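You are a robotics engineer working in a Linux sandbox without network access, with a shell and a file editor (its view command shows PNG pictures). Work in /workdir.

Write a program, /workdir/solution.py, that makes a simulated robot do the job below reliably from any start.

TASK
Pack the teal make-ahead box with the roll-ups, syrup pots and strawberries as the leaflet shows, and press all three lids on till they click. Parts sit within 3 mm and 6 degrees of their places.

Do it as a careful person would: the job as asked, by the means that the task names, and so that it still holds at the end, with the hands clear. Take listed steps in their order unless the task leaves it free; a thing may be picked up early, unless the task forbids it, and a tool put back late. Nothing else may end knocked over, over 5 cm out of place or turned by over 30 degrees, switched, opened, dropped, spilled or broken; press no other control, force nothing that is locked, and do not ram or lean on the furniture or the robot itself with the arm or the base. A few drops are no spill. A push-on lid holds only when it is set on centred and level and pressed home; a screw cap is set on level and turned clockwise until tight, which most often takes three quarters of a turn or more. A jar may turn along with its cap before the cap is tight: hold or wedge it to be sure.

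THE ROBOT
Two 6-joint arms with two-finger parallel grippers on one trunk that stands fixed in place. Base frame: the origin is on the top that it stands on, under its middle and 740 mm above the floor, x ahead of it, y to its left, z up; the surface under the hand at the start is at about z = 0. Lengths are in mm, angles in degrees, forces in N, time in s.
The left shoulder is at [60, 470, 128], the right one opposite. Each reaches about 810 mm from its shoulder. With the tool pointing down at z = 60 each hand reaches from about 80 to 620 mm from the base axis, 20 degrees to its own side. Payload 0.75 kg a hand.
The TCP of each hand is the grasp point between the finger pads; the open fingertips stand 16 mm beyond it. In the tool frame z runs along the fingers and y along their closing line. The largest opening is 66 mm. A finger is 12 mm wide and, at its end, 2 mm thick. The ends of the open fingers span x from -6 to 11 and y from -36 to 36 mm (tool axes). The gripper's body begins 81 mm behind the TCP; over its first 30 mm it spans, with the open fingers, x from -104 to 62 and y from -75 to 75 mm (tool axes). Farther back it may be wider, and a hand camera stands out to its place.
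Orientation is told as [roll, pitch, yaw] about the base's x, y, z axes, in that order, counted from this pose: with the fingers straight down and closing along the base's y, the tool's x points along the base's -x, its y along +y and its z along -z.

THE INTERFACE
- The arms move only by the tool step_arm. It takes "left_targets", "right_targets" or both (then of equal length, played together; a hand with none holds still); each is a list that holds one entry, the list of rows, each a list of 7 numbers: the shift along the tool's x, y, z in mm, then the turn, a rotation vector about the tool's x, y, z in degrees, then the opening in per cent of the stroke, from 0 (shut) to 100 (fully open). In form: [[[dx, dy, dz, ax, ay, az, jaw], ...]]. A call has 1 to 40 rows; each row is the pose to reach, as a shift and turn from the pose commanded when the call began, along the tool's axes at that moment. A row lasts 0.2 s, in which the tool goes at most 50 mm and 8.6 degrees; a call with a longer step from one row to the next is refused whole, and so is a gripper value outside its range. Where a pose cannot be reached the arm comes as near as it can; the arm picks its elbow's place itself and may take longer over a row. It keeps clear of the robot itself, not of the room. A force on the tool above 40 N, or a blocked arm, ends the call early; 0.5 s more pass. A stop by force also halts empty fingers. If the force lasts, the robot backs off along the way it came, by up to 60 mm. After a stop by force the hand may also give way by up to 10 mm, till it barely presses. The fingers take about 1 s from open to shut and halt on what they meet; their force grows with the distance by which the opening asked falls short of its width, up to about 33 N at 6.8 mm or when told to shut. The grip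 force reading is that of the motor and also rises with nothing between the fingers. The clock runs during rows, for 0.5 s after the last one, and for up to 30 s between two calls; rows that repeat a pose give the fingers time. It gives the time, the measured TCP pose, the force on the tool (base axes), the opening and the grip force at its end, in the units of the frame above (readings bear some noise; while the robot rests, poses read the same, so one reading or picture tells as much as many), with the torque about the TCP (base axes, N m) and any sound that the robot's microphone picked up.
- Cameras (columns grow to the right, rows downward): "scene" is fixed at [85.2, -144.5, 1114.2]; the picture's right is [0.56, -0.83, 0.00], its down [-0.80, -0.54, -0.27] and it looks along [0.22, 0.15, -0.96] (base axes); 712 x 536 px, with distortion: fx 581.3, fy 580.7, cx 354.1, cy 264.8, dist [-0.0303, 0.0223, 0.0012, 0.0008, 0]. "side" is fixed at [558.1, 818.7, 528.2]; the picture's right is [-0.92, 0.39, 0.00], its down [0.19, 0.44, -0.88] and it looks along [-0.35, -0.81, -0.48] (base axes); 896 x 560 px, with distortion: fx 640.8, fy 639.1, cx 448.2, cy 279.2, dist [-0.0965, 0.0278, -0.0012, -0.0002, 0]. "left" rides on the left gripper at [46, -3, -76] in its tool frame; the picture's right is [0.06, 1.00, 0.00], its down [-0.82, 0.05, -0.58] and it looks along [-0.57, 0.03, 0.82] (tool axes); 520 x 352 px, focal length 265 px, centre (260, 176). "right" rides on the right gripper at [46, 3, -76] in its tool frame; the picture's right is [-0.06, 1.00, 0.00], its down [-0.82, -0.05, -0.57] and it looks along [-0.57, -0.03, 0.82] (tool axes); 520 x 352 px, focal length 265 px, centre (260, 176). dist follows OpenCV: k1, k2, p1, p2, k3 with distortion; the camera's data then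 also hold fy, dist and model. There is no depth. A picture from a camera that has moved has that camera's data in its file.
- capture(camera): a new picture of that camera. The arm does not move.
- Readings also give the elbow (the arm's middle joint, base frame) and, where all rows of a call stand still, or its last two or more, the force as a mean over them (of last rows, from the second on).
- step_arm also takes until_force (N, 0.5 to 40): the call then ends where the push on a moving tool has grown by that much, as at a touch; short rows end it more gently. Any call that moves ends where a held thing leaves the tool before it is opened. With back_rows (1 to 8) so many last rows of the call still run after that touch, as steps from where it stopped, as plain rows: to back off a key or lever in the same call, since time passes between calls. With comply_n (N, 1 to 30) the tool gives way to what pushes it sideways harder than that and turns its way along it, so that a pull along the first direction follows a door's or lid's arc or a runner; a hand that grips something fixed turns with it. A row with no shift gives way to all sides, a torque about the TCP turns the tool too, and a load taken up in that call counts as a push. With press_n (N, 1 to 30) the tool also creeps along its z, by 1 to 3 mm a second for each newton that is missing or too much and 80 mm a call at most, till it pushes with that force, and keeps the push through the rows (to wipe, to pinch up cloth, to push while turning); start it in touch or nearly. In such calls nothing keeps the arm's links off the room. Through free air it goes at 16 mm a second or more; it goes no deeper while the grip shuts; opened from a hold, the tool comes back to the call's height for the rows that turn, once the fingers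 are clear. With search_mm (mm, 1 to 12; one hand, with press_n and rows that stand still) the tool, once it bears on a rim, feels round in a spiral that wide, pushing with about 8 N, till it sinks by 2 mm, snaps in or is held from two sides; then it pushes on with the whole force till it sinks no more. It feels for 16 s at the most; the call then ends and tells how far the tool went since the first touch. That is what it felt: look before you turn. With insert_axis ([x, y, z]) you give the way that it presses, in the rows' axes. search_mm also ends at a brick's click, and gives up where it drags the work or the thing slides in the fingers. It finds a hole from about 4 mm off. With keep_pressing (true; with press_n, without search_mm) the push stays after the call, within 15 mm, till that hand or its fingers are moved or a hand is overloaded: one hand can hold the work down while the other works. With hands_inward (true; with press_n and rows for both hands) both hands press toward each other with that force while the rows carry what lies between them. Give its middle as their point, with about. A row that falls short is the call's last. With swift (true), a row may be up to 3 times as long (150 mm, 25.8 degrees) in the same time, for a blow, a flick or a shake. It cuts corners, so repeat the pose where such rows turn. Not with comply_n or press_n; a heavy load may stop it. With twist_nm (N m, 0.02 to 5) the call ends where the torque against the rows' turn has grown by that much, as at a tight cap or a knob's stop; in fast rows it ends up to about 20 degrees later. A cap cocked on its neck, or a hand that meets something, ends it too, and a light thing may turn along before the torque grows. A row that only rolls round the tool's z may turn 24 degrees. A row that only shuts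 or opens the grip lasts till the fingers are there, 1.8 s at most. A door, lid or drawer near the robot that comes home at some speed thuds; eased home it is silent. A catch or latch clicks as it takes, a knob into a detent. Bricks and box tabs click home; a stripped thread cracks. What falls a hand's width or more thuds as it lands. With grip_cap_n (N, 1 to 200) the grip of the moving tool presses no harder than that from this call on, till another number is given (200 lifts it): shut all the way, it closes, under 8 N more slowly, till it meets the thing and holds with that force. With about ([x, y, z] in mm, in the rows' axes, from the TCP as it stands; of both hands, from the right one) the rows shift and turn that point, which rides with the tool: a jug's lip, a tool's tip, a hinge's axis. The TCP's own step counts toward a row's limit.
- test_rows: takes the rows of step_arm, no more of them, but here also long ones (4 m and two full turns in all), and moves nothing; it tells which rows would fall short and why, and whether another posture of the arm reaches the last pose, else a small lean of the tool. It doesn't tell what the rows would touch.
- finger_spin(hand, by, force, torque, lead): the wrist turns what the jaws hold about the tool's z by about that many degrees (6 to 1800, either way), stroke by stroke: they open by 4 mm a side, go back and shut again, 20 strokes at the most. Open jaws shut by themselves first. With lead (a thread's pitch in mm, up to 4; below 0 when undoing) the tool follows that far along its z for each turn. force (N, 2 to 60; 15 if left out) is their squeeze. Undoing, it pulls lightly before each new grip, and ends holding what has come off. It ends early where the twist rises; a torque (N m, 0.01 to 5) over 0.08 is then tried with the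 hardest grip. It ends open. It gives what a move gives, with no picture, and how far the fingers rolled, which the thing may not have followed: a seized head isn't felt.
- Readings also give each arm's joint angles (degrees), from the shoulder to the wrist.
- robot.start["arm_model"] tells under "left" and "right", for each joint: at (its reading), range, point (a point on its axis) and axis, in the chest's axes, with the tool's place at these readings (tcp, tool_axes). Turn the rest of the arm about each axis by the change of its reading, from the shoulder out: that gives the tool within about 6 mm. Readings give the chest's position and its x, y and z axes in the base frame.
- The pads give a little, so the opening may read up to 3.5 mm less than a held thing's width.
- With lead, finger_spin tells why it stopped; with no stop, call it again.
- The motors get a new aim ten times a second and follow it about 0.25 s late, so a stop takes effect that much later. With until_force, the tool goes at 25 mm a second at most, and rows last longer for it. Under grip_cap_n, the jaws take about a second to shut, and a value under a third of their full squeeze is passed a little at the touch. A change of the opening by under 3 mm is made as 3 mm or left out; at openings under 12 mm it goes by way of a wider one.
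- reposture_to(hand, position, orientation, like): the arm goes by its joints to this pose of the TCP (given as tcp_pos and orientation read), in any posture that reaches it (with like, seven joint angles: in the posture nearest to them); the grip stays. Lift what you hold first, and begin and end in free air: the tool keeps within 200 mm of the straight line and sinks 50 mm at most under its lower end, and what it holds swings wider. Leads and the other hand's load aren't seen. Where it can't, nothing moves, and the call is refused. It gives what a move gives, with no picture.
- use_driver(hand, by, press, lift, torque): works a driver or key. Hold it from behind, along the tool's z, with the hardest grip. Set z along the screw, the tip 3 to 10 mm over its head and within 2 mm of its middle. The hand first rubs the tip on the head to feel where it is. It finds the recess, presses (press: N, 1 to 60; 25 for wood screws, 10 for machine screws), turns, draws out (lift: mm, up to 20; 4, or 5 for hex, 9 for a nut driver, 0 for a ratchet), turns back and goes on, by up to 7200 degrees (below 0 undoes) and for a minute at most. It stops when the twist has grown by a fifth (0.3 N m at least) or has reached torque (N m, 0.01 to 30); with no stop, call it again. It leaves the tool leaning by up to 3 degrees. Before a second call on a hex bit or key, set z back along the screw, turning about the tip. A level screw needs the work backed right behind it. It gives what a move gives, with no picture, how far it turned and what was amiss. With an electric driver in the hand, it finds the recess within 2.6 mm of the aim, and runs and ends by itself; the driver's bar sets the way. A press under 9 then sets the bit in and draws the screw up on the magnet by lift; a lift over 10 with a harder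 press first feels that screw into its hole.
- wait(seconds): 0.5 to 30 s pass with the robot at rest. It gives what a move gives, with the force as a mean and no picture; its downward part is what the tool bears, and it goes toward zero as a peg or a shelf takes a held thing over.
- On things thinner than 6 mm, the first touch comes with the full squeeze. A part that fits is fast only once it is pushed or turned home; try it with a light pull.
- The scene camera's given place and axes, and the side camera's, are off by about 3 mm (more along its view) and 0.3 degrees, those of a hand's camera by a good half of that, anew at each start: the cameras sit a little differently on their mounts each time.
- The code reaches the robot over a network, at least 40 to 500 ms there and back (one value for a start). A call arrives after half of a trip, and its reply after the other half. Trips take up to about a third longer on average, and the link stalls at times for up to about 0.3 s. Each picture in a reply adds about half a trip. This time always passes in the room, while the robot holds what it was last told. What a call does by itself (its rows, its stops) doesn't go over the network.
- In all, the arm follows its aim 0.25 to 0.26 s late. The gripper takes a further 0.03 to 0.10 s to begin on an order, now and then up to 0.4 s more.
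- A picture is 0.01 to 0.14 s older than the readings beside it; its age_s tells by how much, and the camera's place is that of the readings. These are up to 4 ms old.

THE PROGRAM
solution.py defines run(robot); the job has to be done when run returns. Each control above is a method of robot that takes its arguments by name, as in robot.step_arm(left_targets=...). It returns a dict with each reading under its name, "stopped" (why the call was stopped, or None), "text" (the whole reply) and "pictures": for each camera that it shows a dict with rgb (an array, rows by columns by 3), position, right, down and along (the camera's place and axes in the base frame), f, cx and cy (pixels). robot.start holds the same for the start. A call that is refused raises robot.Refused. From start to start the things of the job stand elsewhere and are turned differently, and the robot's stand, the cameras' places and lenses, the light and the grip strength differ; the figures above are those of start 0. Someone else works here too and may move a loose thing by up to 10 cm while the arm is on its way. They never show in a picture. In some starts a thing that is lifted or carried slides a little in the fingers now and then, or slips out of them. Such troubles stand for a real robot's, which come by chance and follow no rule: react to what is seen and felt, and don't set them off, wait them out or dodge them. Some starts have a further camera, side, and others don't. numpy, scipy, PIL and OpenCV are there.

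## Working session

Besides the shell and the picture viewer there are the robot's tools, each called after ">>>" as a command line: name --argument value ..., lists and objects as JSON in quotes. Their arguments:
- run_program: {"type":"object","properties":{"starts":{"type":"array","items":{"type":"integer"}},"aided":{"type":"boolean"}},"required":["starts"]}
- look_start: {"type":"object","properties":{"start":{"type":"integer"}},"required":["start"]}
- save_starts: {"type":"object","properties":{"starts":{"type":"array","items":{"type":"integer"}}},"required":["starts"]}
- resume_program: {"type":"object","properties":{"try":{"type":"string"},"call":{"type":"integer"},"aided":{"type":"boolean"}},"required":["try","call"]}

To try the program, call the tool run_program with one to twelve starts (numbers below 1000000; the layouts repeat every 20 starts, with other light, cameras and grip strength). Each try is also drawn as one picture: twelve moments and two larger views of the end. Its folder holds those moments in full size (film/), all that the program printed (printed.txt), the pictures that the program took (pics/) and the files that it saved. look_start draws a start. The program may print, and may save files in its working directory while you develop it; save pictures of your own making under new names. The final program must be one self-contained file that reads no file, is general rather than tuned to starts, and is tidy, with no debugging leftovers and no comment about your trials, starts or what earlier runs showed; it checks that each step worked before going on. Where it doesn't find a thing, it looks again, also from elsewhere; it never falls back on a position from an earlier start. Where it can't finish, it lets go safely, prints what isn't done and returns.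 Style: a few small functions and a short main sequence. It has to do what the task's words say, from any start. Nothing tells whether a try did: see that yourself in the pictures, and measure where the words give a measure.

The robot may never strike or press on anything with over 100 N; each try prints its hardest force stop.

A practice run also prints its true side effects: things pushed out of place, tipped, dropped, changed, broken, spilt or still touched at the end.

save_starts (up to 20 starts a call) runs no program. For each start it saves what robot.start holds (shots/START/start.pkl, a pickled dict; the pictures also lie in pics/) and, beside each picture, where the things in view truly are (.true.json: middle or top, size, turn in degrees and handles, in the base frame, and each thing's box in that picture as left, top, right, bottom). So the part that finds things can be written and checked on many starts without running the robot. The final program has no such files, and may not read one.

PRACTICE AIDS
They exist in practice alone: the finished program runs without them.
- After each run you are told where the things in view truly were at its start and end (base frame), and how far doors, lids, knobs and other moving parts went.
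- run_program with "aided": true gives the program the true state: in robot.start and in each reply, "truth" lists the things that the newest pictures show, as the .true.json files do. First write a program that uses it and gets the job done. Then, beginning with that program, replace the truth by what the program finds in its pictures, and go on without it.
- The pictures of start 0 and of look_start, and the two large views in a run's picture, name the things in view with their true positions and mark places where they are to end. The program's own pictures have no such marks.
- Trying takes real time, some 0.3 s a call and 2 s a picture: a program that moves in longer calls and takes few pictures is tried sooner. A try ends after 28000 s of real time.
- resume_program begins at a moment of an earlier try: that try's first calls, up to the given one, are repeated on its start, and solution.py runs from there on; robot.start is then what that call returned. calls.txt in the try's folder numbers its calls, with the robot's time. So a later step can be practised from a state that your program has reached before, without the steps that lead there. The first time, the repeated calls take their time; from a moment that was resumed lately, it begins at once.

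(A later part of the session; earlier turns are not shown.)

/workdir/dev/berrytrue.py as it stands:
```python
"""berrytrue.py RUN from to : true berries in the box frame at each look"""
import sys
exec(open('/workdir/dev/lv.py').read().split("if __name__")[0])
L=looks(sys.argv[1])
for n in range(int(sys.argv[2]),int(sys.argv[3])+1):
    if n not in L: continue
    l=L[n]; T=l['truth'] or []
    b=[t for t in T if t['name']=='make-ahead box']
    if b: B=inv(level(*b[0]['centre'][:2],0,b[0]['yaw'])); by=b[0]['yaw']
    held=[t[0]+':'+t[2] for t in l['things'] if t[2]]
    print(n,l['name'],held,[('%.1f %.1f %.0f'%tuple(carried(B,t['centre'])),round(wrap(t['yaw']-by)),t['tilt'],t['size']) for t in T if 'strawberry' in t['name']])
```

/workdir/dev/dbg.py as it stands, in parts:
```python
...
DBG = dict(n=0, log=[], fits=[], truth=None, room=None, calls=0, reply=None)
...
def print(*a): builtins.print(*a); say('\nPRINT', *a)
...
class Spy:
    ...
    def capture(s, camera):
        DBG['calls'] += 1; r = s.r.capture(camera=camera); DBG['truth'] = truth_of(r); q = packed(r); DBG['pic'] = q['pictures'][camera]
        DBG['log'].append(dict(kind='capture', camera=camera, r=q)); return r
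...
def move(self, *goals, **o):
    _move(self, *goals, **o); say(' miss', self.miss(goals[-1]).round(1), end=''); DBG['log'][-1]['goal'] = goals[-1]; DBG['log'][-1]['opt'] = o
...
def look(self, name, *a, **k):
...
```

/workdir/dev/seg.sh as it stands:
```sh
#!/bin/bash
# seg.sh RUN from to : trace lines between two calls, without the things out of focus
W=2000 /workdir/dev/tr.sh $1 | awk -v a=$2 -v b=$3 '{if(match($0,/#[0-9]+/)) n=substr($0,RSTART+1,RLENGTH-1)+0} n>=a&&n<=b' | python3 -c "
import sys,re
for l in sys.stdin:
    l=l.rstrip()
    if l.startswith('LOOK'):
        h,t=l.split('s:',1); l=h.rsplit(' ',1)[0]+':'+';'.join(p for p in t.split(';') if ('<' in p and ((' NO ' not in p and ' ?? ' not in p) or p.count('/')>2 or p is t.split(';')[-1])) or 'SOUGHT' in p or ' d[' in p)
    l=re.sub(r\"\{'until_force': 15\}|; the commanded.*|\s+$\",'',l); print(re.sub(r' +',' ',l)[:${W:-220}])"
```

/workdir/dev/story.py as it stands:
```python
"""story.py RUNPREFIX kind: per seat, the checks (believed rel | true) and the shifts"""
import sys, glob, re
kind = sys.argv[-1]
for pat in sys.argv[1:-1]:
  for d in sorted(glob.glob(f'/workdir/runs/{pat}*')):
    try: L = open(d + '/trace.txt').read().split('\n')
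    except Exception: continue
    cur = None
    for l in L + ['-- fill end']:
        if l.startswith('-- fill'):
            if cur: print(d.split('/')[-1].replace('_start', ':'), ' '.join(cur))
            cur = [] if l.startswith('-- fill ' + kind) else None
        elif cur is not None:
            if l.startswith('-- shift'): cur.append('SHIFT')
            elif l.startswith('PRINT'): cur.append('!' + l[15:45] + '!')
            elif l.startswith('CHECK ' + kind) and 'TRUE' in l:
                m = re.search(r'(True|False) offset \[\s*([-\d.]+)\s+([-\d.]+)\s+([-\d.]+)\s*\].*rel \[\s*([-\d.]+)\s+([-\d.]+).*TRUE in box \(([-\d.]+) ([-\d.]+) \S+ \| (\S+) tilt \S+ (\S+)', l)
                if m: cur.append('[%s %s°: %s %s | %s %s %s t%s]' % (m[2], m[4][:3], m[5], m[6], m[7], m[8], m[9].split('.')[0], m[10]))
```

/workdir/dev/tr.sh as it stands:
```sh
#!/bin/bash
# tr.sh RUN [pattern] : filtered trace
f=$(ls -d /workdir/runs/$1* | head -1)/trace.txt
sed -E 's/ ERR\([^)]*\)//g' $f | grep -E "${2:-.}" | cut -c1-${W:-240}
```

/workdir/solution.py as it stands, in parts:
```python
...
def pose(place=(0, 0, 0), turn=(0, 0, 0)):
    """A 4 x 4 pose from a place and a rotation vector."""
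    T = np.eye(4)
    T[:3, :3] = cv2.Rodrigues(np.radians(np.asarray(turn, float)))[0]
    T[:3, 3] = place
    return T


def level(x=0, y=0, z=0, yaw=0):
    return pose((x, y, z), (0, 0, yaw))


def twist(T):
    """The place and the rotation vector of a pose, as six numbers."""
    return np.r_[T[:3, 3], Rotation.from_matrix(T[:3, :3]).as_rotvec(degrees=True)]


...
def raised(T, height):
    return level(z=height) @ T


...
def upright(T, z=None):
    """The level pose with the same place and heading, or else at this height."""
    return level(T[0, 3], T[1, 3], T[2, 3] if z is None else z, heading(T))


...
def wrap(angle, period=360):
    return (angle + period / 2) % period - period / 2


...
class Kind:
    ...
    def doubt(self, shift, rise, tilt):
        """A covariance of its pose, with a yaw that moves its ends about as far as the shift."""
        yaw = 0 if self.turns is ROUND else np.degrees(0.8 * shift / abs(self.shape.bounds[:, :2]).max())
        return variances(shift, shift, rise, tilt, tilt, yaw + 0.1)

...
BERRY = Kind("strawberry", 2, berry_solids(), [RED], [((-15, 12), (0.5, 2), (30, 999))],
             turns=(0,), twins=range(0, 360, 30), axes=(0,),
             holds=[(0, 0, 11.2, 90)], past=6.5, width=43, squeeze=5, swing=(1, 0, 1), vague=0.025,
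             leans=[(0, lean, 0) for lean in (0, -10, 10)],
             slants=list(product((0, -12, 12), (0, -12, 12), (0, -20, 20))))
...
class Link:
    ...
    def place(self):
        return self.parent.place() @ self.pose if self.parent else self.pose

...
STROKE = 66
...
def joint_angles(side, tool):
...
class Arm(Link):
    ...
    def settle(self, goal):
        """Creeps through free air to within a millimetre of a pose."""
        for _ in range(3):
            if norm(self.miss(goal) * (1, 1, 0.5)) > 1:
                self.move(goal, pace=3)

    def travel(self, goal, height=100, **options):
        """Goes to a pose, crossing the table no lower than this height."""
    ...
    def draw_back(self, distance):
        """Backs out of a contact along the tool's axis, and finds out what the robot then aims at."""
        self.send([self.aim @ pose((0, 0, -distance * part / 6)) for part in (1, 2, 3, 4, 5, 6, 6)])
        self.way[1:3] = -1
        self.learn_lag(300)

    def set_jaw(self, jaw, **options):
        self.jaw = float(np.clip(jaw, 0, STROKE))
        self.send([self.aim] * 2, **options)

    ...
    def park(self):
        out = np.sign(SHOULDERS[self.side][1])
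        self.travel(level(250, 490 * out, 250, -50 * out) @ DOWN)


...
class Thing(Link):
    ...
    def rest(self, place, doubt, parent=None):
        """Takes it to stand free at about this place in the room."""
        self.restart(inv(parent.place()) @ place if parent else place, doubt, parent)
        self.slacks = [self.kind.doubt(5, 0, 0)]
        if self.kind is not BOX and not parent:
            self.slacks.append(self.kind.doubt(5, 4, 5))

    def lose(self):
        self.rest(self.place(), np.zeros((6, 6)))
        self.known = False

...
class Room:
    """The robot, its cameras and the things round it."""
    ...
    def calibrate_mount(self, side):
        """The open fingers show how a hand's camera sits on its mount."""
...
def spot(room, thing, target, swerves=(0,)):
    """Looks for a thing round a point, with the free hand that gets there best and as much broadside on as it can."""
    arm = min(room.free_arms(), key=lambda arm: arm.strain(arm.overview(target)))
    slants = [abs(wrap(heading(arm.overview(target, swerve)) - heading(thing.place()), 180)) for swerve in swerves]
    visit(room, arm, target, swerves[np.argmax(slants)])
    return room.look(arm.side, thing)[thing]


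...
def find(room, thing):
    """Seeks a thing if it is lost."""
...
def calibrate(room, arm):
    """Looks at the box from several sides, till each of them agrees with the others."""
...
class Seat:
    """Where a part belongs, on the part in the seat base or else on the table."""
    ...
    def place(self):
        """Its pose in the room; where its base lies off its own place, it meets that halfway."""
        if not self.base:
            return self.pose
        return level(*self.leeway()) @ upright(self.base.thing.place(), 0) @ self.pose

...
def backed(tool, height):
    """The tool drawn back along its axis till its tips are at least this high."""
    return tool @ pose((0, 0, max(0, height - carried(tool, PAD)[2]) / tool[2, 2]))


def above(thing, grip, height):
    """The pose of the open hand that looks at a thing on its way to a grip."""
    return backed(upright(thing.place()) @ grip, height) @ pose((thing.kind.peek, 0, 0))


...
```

```bash
cd /workdir && python3 dev/berrytrue.py 045_start118 190 207; W=200 dev/seg.sh 045_start118 496 525 | cut -c1-200; python3 dev/lv.py 045_start118 192,195,197,198,199,200 3 1.0 raw
```

```text
190 left [] [('-284.0 55.0 21', 0, 0, [43.0, 33.0, 32.0]), ('-209.0 55.0 21', 0, 0, [43.0, 33.0, 32.0])]
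191 left [] [('-284.0 55.0 21', 0, 0, [43.0, 33.0, 32.0]), ('-209.0 55.0 21', 0, 0, [43.0, 33.0, 32.0])]
192 left ['strawberry:left'] [('-284.0 55.0 21', 0, 0, [43.0, 33.0, 32.0]), ('-208.0 56.0 47', 0, 0, [43.0, 33.0, 32.0])]
193 left ['strawberry:left'] [('-284.0 55.0 21', 0, 0, [43.0, 33.0, 32.0]), ('36.0 45.0 117', 88, 1, [43.0, 33.0, 32.0])]
194 right ['strawberry:left'] [('-284.0 55.0 21', 0, 0, [43.0, 33.0, 32.0]), ('36.0 45.0 117', 88, 1, [43.0, 33.0, 32.0])]
195 left ['strawberry:left'] [('-284.0 55.0 21', 0, 0, [43.0, 33.0, 32.0]), ('36.0 48.0 32', 89, 0, [43.0, 33.0, 32.0])]
196 right ['strawberry:left'] [('-284.0 55.0 21', 0, 0, [43.0, 33.0, 32.0]), ('36.0 48.0 32', 89, 0, [43.0, 33.0, 32.0])]
197 left ['strawberry:left'] [('-284.0 55.0 21', 0, 0, [43.0, 33.0, 32.0]), ('36.0 47.0 23', 89, 1, [43.0, 33.0, 32.0])]
198 right ['strawberry:left'] [('-284.0 55.0 21', 0, 0, [43.0, 33.0, 32.0]), ('36.0 47.0 23', 89, 1, [43.0, 33.0, 32.0])]
199 left [] [('-283.0 55.0 21', 0, 0, [43.0, 33.0, 32.0]), ('30.0 44.0 20', 94, 29, [43.0, 33.0, 32.0])]
200 left [] [('-283.0 55.0 21', 0, 0, [43.0, 33.0, 32.0]), ('30.0 44.0 20', 94, 29, [43.0, 33.0, 32.0])]
201 right [] [('-283.0 55.0 21', 0, 0, [43.0, 33.0, 32.0]), ('30.0 44.0 20', 94, 29, [43.0, 33.0, 32.0])]
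202 left [] [('-283.0 55.0 21', 0, 0, [43.0, 33.0, 32.0]), ('30.0 44.0 20', 94, 29, [43.0, 33.0, 32.0])]
203 left ['strawberry:left'] [('-283.0 55.0 21', 0, 0, [43.0, 33.0, 32.0]), ('35.0 45.0 24', 103, 28, [43.0, 33.0, 32.0])]
204 right ['strawberry:left'] [('-283.0 55.0 21', 0, 0, [43.0, 33.0, 32.0]), ('35.0 45.0 24', 103, 28, [43.0, 33.0, 32.0])]
205 left [] [('-283.0 55.0 21', 0, 0, [43.0, 33.0, 32.0]), ('35.0 45.0 20', 104, 29, [43.0, 33.0, 32.0])]
206 left [] [('-283.0 55.0 21', 0, 0, [43.0, 33.0, 32.0]), ('35.0 45.0 20', 104, 29, [43.0, 33.0, 32.0])]
207 right [] [('-283.0 55.0 21', 0, 0, [43.0, 33.0, 32.0]), ('35.0 45.0 20', 104, 29, [43.0, 33.0, 32.0])]
 #496 t=846 l (248.8 287.5 96.0 | 2.6 tilt 0.3) o59.7 F[2.0, -1.8, -0.4] g0.0
 #497 t=849 l (249.4 286.6 59.5 | 1.8 tilt 0.2) o59.7 F[-0.1, -1.2, 1.1] g0.1 miss [0.1 0.1 0.3]
LOOK 191 #498 left: strawberry <0.95/0.95/0 0.96/0.96/0>
 #499 t=852 l (249.1 286.0 26.7 | 1.9 tilt 0.2) o59.7 F[-0.1, 0.1, 1.2] g0.1 miss [-0.2 -0.5 0.6]
 #500 t=854 l (248.2 287.2 25.2 | 1.9 tilt 0.3) o40.3 F[-0.3, -1.2, 2.4] g5.5 {'grip_cap_n': 5}
 #501 t=856 l (249.1 286.6 50.8 | 2.1 tilt 0.4) o40.3 F[0.4, -1.2, -2.6] g5.4 miss [ 0.9 -0.6 0.6]
LOOK 192 #502 left: strawberry <0.86/0.86/1 0.86/0.86/0>
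-- insert strawberry left
-- carry strawberry left
 #503 t=859 l (249.9 285.1 121.3 | 2.2 tilt 0.4) o40.3 F[-1.0, -0.5, -2.7] g5.2 miss [ 0.9 -0.7 -0. ]
 #504 t=864 l (242.0 38.8 121.5 | 90.6 tilt 0.1) o40.3 F[-1.8, 3.9, -0.5] g5.0 miss [-1.2 1. 0.1]
LOOK 193 #505 left: box <0.95/0.74/4 0.97/0.82/0>; pot lid d[ 1.4 2.1 -0.2 -0. 0.1 -0.1]; strawberry <0.81/0.81/1 0.86/0.86/1>
LOOK 194 #506 right: box <0.93/0.84/1 0.93/0.84/0>; strawberry <0.70/0.70/1 0.72/0.72/1>
 #507 t=869 l (243.5 37.2 47.1 | 90.9 tilt 0.3) o40.3 F[-0.9, -1.0, 0.6] g5.6 miss [ 0.2 -0.9 0.3]
 #508 t=870 l (243.8 38.0 36.7 | 91.2 tilt 0.0) o40.3 F[-1.1, -1.2, 0.7] g4.9 miss [ 0.5 -0. -0.1]
LOOK 195 #509 left: box <0.93/0.84/1 0.93/0.84/0>; strawberry <0.81/0.81/1 0.85/0.85/1>
LOOK 196 #510 right: box <0.90/0.79/0 0.92/0.80/0>; strawberry <0.87/0.87/0 0.88/0.88/0>
 #511 t=873 l (244.5 38.5 34.1 | 91.7 tilt 0.3) o40.3 F[-0.3, 0.7, -0.3] g5.9 miss [ 1.2 0.5 -0.8] OFF [ 2.1 10.2 0.3]
 #512 t=875 l (242.8 37.5 28.1 | 91.5 tilt 0.3) o40.3 F[-0.1, 0.1, 1.7] g5.2 miss [-0.5 -0.5 0.5]
LOOK 197 #513 left: box <0.87/0.78/0 0.86/0.77/0>; strawberry <0.80/0.80/0 0.81/0.81/0>
LOOK 198 #514 right: box <0.91/0.80/0 0.90/0.80/0>; strawberry <0.55/0.55/0 0.59/0.59/0> OFF [0.9 4.1 0.2]
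 #515 t=878 l (241.8 38.7 25.8 | 91.6 tilt 0.3) o40.3 F[2.7, -3.6, 0.5] g5.3 miss [-1.5 0.7 -1.9]
 #516 t=879 l (243.3 36.6 29.9 | 91.8 tilt 0.2) o40.3 F[-0.5, -0.7, -1.9] g5.3 miss [-0. -1.4 2.3]
 #517 t=880 l (242.8 37.7 28.4 | 91.7 tilt 0.2) o40.3 F[1.3, -2.4, -1.2] g5.2 miss [-0.6 -0.3 0.8]
-- let_go strawberry box left
 #518 t=881 l (242.3 37.3 29.4 | 91.1 tilt 0.2) o44.1 F[1.5, -4.3, -3.0] g0.1
 #519 t=884 l (242.9 36.9 94.8 | 91.0 tilt 0.3) o47.1 F[0.3, -1.3, -1.1] g0.1 miss [ 0.8 -0.6 -1.2]
-- approach strawberry left
 #520 t=886 l (241.7 72.5 136.0 | 89.1 tilt 0.2) o66.1 F[1.9, -2.2, 0.3] g0.1 miss [-1.1 -0.7 -1.9]
LOOK 199 #521 left: box <0.94/0.78/1 0.94/0.78/0>; strawberry <0.64/0.64/7 0.86/0.86/1> d[ 0.3 4.7 -0. -0.1 -0.1 -7. ]
 #522 t=888 l (244.1 42.7 96.6 | 82.6 tilt 0.1) o66.1 F[-1.8, 2.7, 0.6] g0.1 miss [ 1.3 -0.5 0.6]
LOOK 200 #523 left: box <0.91/0.75/1 0.91/0.77/0>; strawberry <0.71/0.71/1 0.92/0.92/3> d[-1.6 0.5 0.2 -0.1 -0.2 -0.3]
LOOK 201 #524 right: box <0.93/0.84/0 0.93/0.85/0>
CHECK strawberry False offset [5.18 0.35 8.01] tries 1 rel [-1.4 5. 0.2 -0.1 -0.3 -8. ] TRUE in box (30.0 44.0 4.3 | 94.0 tilt 0.0) 29
-- shift strawberry left
-- grasp strawberry left
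 #525 t=892 l (245.1 40.8 96.3 | 82.2 tilt 0.4) o47.1 F[-0.4, -0.1, -0.3] g0.0
```

View /workdir/w/s.png

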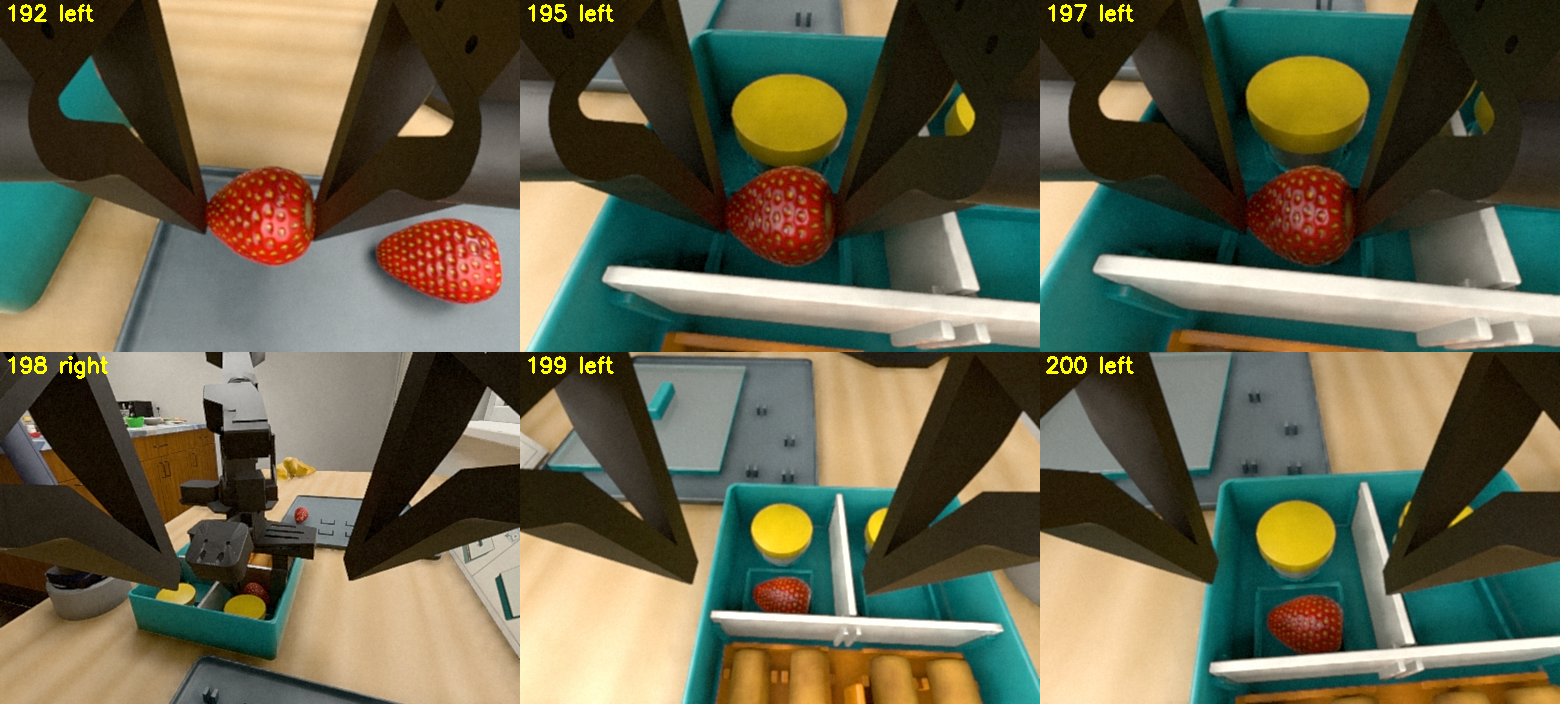

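```bash
cd /workdir && ls runs | sed 's/_start.*//' | uniq -c | tail -14; for r in 029 031 033 035 037 039 043 044 045; do python3 dev/story.py $r strawberry; done > w/berrystory.txt; wc -l w/berrystory.txt; grep -v "t0\]$\|t1\]$" w/berrystory.txt | cut -c1-330; echo; grep -c SHIFT w/berrystory.txt
```

```text
     10 032
      1 033
      1 034
      1 035
      1 036
     10 037
      3 038
     12 039
      1 040
      1 041
      4 042
     12 043
     12 044
     12 045
145 w/berrystory.txt
037:79 [1.97 0.3°: -1.5 -1.3 | 38.0 46.0 90 t0] SHIFT [7.21 6.9°: -2.4 6.8 | 28.0 44.0 94 t29] SHIFT !stopped in row 7 (right hand):! [7.14 7.6°: -2.4 6.7 | 28.0 44.0 94 t29] SHIFT !the fingers do not get round t! [6.01 1.5°: -3.4 4.9 | 30.0 43.0 85 t29] SHIFT [5.66 16.°: -2.4 5.2 | 30.0 45.0 68 t29] SHIFT !stopped in row 7 (rig
039:86 [2.27 0.0°: 1.2 2. | 33.0 -46.0 89 t0] SHIFT [6.33 7.4°: -2.7 5.7 | 28.0 -51.0 95 t29] SHIFT !the fingers do not get round t! [6.22 11.°: -0.3 6.2 | 28.0 -49.0 96 t29] SHIFT [0.37 2.1°: 0. -0.4 | 35.0 -48.0 82 t29] [0.72 13.°: 0.2 -0.7 | 35.0 -48.0 82 t29]
039:86 [0.86 11.°: 0.1 -0.9 | 35.0 -48.0 82 t29] SHIFT [0.13 8.5°: -0.1 0.1 | 34.0 -49.0 96 t29] SHIFT !the fingers do not get round t! [1.4 12.°: 1.4 -0.1 | 34.0 -47.0 96 t29] SHIFT [1.47 5.0°: -0.3 1.4 | 33.0 -49.0 82 t29]
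039:88 !stopped in row 14 (left hand):! [5.94 34.°: 4.5 3.9 | 28.5 -44.0 67 t29] !stopped in row 8 (left hand): ! [6. 34.°: 4.6 3.9 | 28.5 -43.0 67 t29] !the fingers do not get round t! [6.94 19.°: 3.8 5.8 | 28.5 -44.0 67 t29] !the fingers have missed the st! [10.51 16.°: 9.8 3.8 | 36.8 -35.3 46 t24] !the strawberry is not where
043:105 [3.17 1.2°: -0.9 -3. | 40.0 46.0 90 t0] SHIFT [4.82 2.7°: -2.1 4.4 | 30.0 43.0 91 t29] SHIFT [1.75 1.0°: -1.8 0.1 | 35.0 45.0 87 t29]
044:110 !the strawberry is not where it! [0.68 1.2°: 0.4 0.6 | 34.0 -49.0 105 t29] [1.07 11.°: -0.1 1.1 | 34.0 -49.0 105 t29]
044:110 [0.26 21.°: -0.1 0.2 | 34.0 -49.0 105 t29] SHIFT [2.42 4.3°: 1.5 1.9 | 33.0 -46.0 83 t29] SHIFT [0.39 1.5°: -0.3 0.3 | 34.0 -49.0 86 t29]
044:111 [4.24 8.9°: -3.6 2.2 | 32.0 43.0 97 t29] SHIFT [0.76 1.2°: -0.5 -0.6 | 35.0 46.0 89 t29]
045:118 [5.18 8.0°: -1.4 5. | 30.0 44.0 94 t29] SHIFT [0.38 1.2°: -0.2 -0.3 | 35.0 45.0 104 t29]
045:120 !stopped in row 16 (left hand):! [13.12 138°: 9.7 8.9 | 28.0 62.0 -46 t110] !stopped in row 8 (left hand): ! [13.27 131°: 12.5 4.5 | 29.0 62.0 -49 t111] !stopped in row 5 (left hand): ! [13.4 130°: 12.5 4.7 | 29.0 61.0 -49 t111] !stopped in row 8 (left hand): ! [13.11 126°: 11.6 6.1 | 30.0 58.0 -55 t118] !stopped in row 

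17
```

```bash
cd /workdir && awk '/-- fill strawberry/{f=1} f' runs/045_start120/trace.txt | grep -o "^LOOK [0-9]* #[0-9]*\|^-- .*\|^PRINT.*" | head -40 | cut -c1-100 | tr '\n' '|'; python3 dev/berrytrue.py 045_start120 185 215 | cut -c1-150
```

```text
-- fill strawberry|-- approach strawberry left|LOOK 172 #436|LOOK 173 #438|-- grasp strawberry left|LOOK 174 #441|LOOK 175 #445|-- insert strawberry left|-- carry strawberry left|PRINT Setback: stopped in row 16 (left hand): the held thing left the tool; the commanded pose is no|-- recover|LOOK 176 #450|LOOK 177 #452|-- approach strawberry left|LOOK 178 #455|LOOK 179 #457|LOOK 180 #458|-- grasp strawberry left|LOOK 181 #461|PRINT Setback: stopped in row 8 (left hand): the force on the tool changed by as much as was asked; |-- recover|-- approach strawberry left|LOOK 182 #466|LOOK 183 #468|LOOK 184 #469|-- grasp strawberry left|LOOK 185 #472|PRINT Setback: stopped in row 5 (left hand): the force on the tool changed by as much as was asked; |-- recover|-- approach strawberry left|LOOK 186 #476|LOOK 187 #478|LOOK 188 #479|-- grasp strawberry left|LOOK 189 #482|PRINT Setback: stopped in row 8 (left hand): the force on the tool changed by as much as was asked; |-- recover|-- approach strawberry left|LOOK 190 #487|LOOK 191 #489|185 left [] [('-260.0 67.0 21', 0, 0, [43.0, 33.0, 32.0]), ('29.0 62.0 20', -49, 111, [43.0, 33.0, 32.0])]
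186 left [] [('-260.0 66.0 21', 0, 0, [43.0, 33.0, 32.0]), ('29.0 61.0 20', -49, 111, [43.0, 33.0, 32.0])]
187 left [] [('-260.0 66.0 21', 0, 0, [43.0, 33.0, 32.0]), ('29.0 61.0 20', -49, 111, [43.0, 33.0, 32.0])]
188 right [] [('-260.0 66.0 21', 0, 0, [43.0, 33.0, 32.0]), ('29.0 61.0 20', -49, 111, [43.0, 33.0, 32.0])]
189 left [] [('-260.0 66.0 21', 0, 0, [43.0, 33.0, 32.0]), ('29.0 61.0 20', -49, 111, [43.0, 33.0, 32.0])]
190 left [] [('-262.0 66.0 21', 0, 0, [43.0, 33.0, 32.0]), ('30.0 58.0 18', -55, 118, [43.0, 33.0, 32.0])]
191 left [] [('-262.0 66.0 21', 0, 0, [43.0, 33.0, 32.0]), ('30.0 58.0 18', -55, 118, [43.0, 33.0, 32.0])]
192 right [] [('-262.0 66.0 21', 0, 0, [43.0, 33.0, 32.0]), ('30.0 58.0 18', -55, 118, [43.0, 33.0, 32.0])]
193 left [] [('-262.0 66.0 21', 0, 0, [43.0, 33.0, 32.0]), ('30.0 58.0 18', -55, 118, [43.0, 33.0, 32.0])]
194 left [] [('-263.0 66.0 21', 0, 0, [43.0, 33.0, 32.0]), ('30.0 58.0 18', -55, 119, [43.0, 33.0, 32.0])]
195 left [] [('-263.0 66.0 21', 0, 0, [43.0, 33.0, 32.0]), ('30.0 58.0 18', -55, 119, [43.0, 33.0, 32.0])]
196 right [] [('-263.0 66.0 21', 0, 0, [43.0, 33.0, 32.0]), ('30.0 58.0 18', -55, 119, [43.0, 33.0, 32.0])]
197 left [] [('-263.0 66.0 21', 0, 0, [43.0, 33.0, 32.0]), ('30.0 58.0 18', -55, 119, [43.0, 33.0, 32.0])]
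198 left [] [('-264.0 65.0 21', 0, 0, [43.0, 33.0, 32.0]), ('30.0 57.0 18', -54, 120, [43.0, 33.0, 32.0])]
199 left [] [('-264.0 65.0 21', 0, 0, [43.0, 33.0, 32.0]), ('30.0 57.0 18', -54, 120, [43.0, 33.0, 32.0])]
200 right [] [('-264.0 65.0 21', 0, 0, [43.0, 33.0, 32.0]), ('30.0 57.0 18', -54, 120, [43.0, 33.0, 32.0])]
201 left [] [('-264.0 65.0 21', 0, 0, [43.0, 33.0, 32.0]), ('30.0 57.0 18', -54, 120, [43.0, 33.0, 32.0])]
202 right [] [('-264.0 65.0 21', 0, 0, [43.0, 33.0, 32.0]), ('30.0 54.0 15', -45, 127, [43.0, 33.0, 32.0])]
203 right [] [('-264.0 65.0 21', 0, 0, [43.0, 33.0, 32.0]), ('30.0 54.0 15', -45, 127, [43.0, 33.0, 32.0])]
204 left [] [('-264.0 65.0 21', 0, 0, [43.0, 33.0, 32.0]), ('30.0 54.0 15', -45, 127, [43.0, 33.0, 32.0])]
205 left [] [('-264.0 65.0 21', 0, 0, [43.0, 33.0, 32.0]), ('30.0 54.0 15', -45, 127, [43.0, 33.0, 32.0])]
206 right [] [('-264.0 65.0 21', 0, 0, [43.0, 33.0, 32.0]), ('30.0 54.0 15', -45, 127, [43.0, 33.0, 32.0])]
207 left [] [('-264.0 65.0 21', 0, 0, [43.0, 33.0, 32.0]), ('30.0 54.0 15', -45, 127, [43.0, 33.0, 32.0])]
208 left [] [('-262.0 66.0 21', 0, 0, [43.0, 33.0, 32.0]), ('31.0 55.0 15', -45, 128, [43.0, 33.0, 32.0])]
209 left [] [('-262.0 66.0 21', 0, 0, [43.0, 33.0, 32.0]), ('31.0 55.0 15', -45, 128, [43.0, 33.0, 32.0])]
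210 right [] [('-262.0 66.0 21', 0, 0, [43.0, 33.0, 32.0]), ('31.0 55.0 15', -45, 128, [43.0, 33.0, 32.0])]
211 left [] [('-262.0 66.0 21', 0, 0, [43.0, 33.0, 32.0]), ('31.0 55.0 15', -45, 128, [43.0, 33.0, 32.0])]
212 left [] [('-263.0 65.0 21', 0, 0, [43.0, 33.0, 32.0]), ('31.0 54.0 15', -45, 128, [43.0, 33.0, 32.0])]
213 left [] [('-263.0 65.0 21', 0, 0, [43.0, 33.0, 32.0]), ('31.0 54.0 15', -45, 128, [43.0, 33.0, 32.0])]
214 right [] [('-263.0 65.0 21', 0, 0, [43.0, 33.0, 32.0]), ('31.0 54.0 15', -45, 128, [43.0, 33.0, 32.0])]
215 left [] [('-263.0 65.0 21', 0, 0, [43.0, 33.0, 32.0]), ('31.0 54.0 15', -45, 128, [43.0, 33.0, 32.0])]
```

```bash
cd /workdir && cat dev/mk.sh && cp solution.py w/sol045.py && cat > dev/exp_berry.py <<'E'


def true_berry(thing):
    c = [t for t in DBG['truth'] or [] if t['name'] == 'garnish strawberry']
    return min(c, key=lambda t: norm(t['centre'] - thing.place()[:3, 3]))


def run(robot):
    import random
    robot = Spy(robot); room = Room(robot); arm = room.arms['left']
    for a in room.arms.values():
        a.park(); room.calibrate_mount(a.side)
    room.look('scene', *room.things)
    calibrate(room, arm)
    berries = [t for t in room.things if t.kind is BERRY]
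    for b in berries: spot(room, b, b.place()[:3, 3])
    b = min(berries, key=lambda t: t.place()[1, 3]); seat = Seat(BERRY, None, b.place(), 9, thing=b)
    rnd = random.Random(int(robot.start['left_tcp_pos'][0] * 1000)); home = upright(b.place()); last = None
    trials = [(phi, h) for phi in (-12, -8, -5, -2, 0, 4, 8, 12, 16, 20, 25) for h in (0.3, 2, 3.6)]; rnd.shuffle(trials)
    grips = BERRY.grips([(0, 0, 0)]); grip = min(grips, key=lambda g: abs(joint_angles('left', home @ g)[5]))
    t0 = time.time()
    while trials and time.time() - t0 < 800:
        try:
            find(room, b); arm.jaw = STROKE
            arm.travel(above(b, grip, 60), 50); room.look('left', b); room.look('left', b) if last is None else 0
            t = true_berry(b)
            if last: print('RES', *last[:4], '->', t['tilt'], 'true moved', (inv(last[4])[:3, :3] @ (np.array(t['centre']) - last[5])).round(0), 'dyaw', wrap(t['yaw'] - last[6]), 'seen', twist(inv(last[4]) @ b.place())[[0, 1, 5]].round(1))
            if not b.known: last = None; continue
            P = upright(b.place())
            if t['tilt'] < 4: phi, h = trials.pop(); kind = 'test'
            elif abs(t['tilt'] - 29) < 3:
                phi, h, kind = 29, 1, 'undo'; P = level(*P[:3, 3], t['yaw'])
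            else:
                phi, h, kind = -t['tilt'], 1, 'other'; P = level(*P[:3, 3], t['yaw'])
                if last and last[0] == 'other' : phi = -np.sign(last[1]) * t['tilt']
                if abs(phi) > 45: print('too far', t); break
            lean = pose((0, 0, 15)) @ pose(turn=(phi / 2, 0, 0)) @ pose((0, 0, -15))
            pick = P @ pose((0, 0, 8)) @ pose(turn=(-phi / 2, 0, 0)) @ pose((0, 0, -8)) @ grip
            arm.set_jaw(56); arm.move(backed(pick, 40), pace=10); arm.move(pick, pace=5); arm.settle(pick)
            arm.set_jaw(0, grip_cap_n=5); rel = inv(P) @ arm.pose
            arm.move(raised(arm.pose, 8), pace=4, touch=True)
            goal = home @ pose((0, 0, 15 + h)) @ pose(turn=(phi, 0, 0)) @ pose((0, 0, -15))
            arm.move(raised(goal @ rel, 7), pace=4); room.capture('left'); t2 = true_berry(b)
            arm.move(goal @ rel, pace=2, touch=True); room.capture('left'); t3 = true_berry(b)
            last = (kind, phi, h, 'held tilt %s %s z %s' % (t2['tilt'], t3['tilt'], t3['centre'][2]), home, np.array(t3['centre']), t3['yaw'])
            arm.set_jaw(47); b.rest(home, BERRY.doubt(2, .5, .5)); arm.move(backed(arm.pose, 50), pace=8)
        except Setback as e:
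            print('Setback', e); last = None; arm.set_jaw(60); arm.draw_back(50); b.lose()
E
cat dev/src/*.py dev/dbg.py dev/exp_berry.py > solution.py; python3 -c "import solution"
```

```text
#!/bin/bash
cd /workdir; cat dev/src/*.py dev/dbg.py > solution.py && cd w && python3 -c "import sys; sys.path.insert(0,'..'); import solution" && awk 'length>120{print FILENAME": "FNR}' ../dev/src/*.py
```

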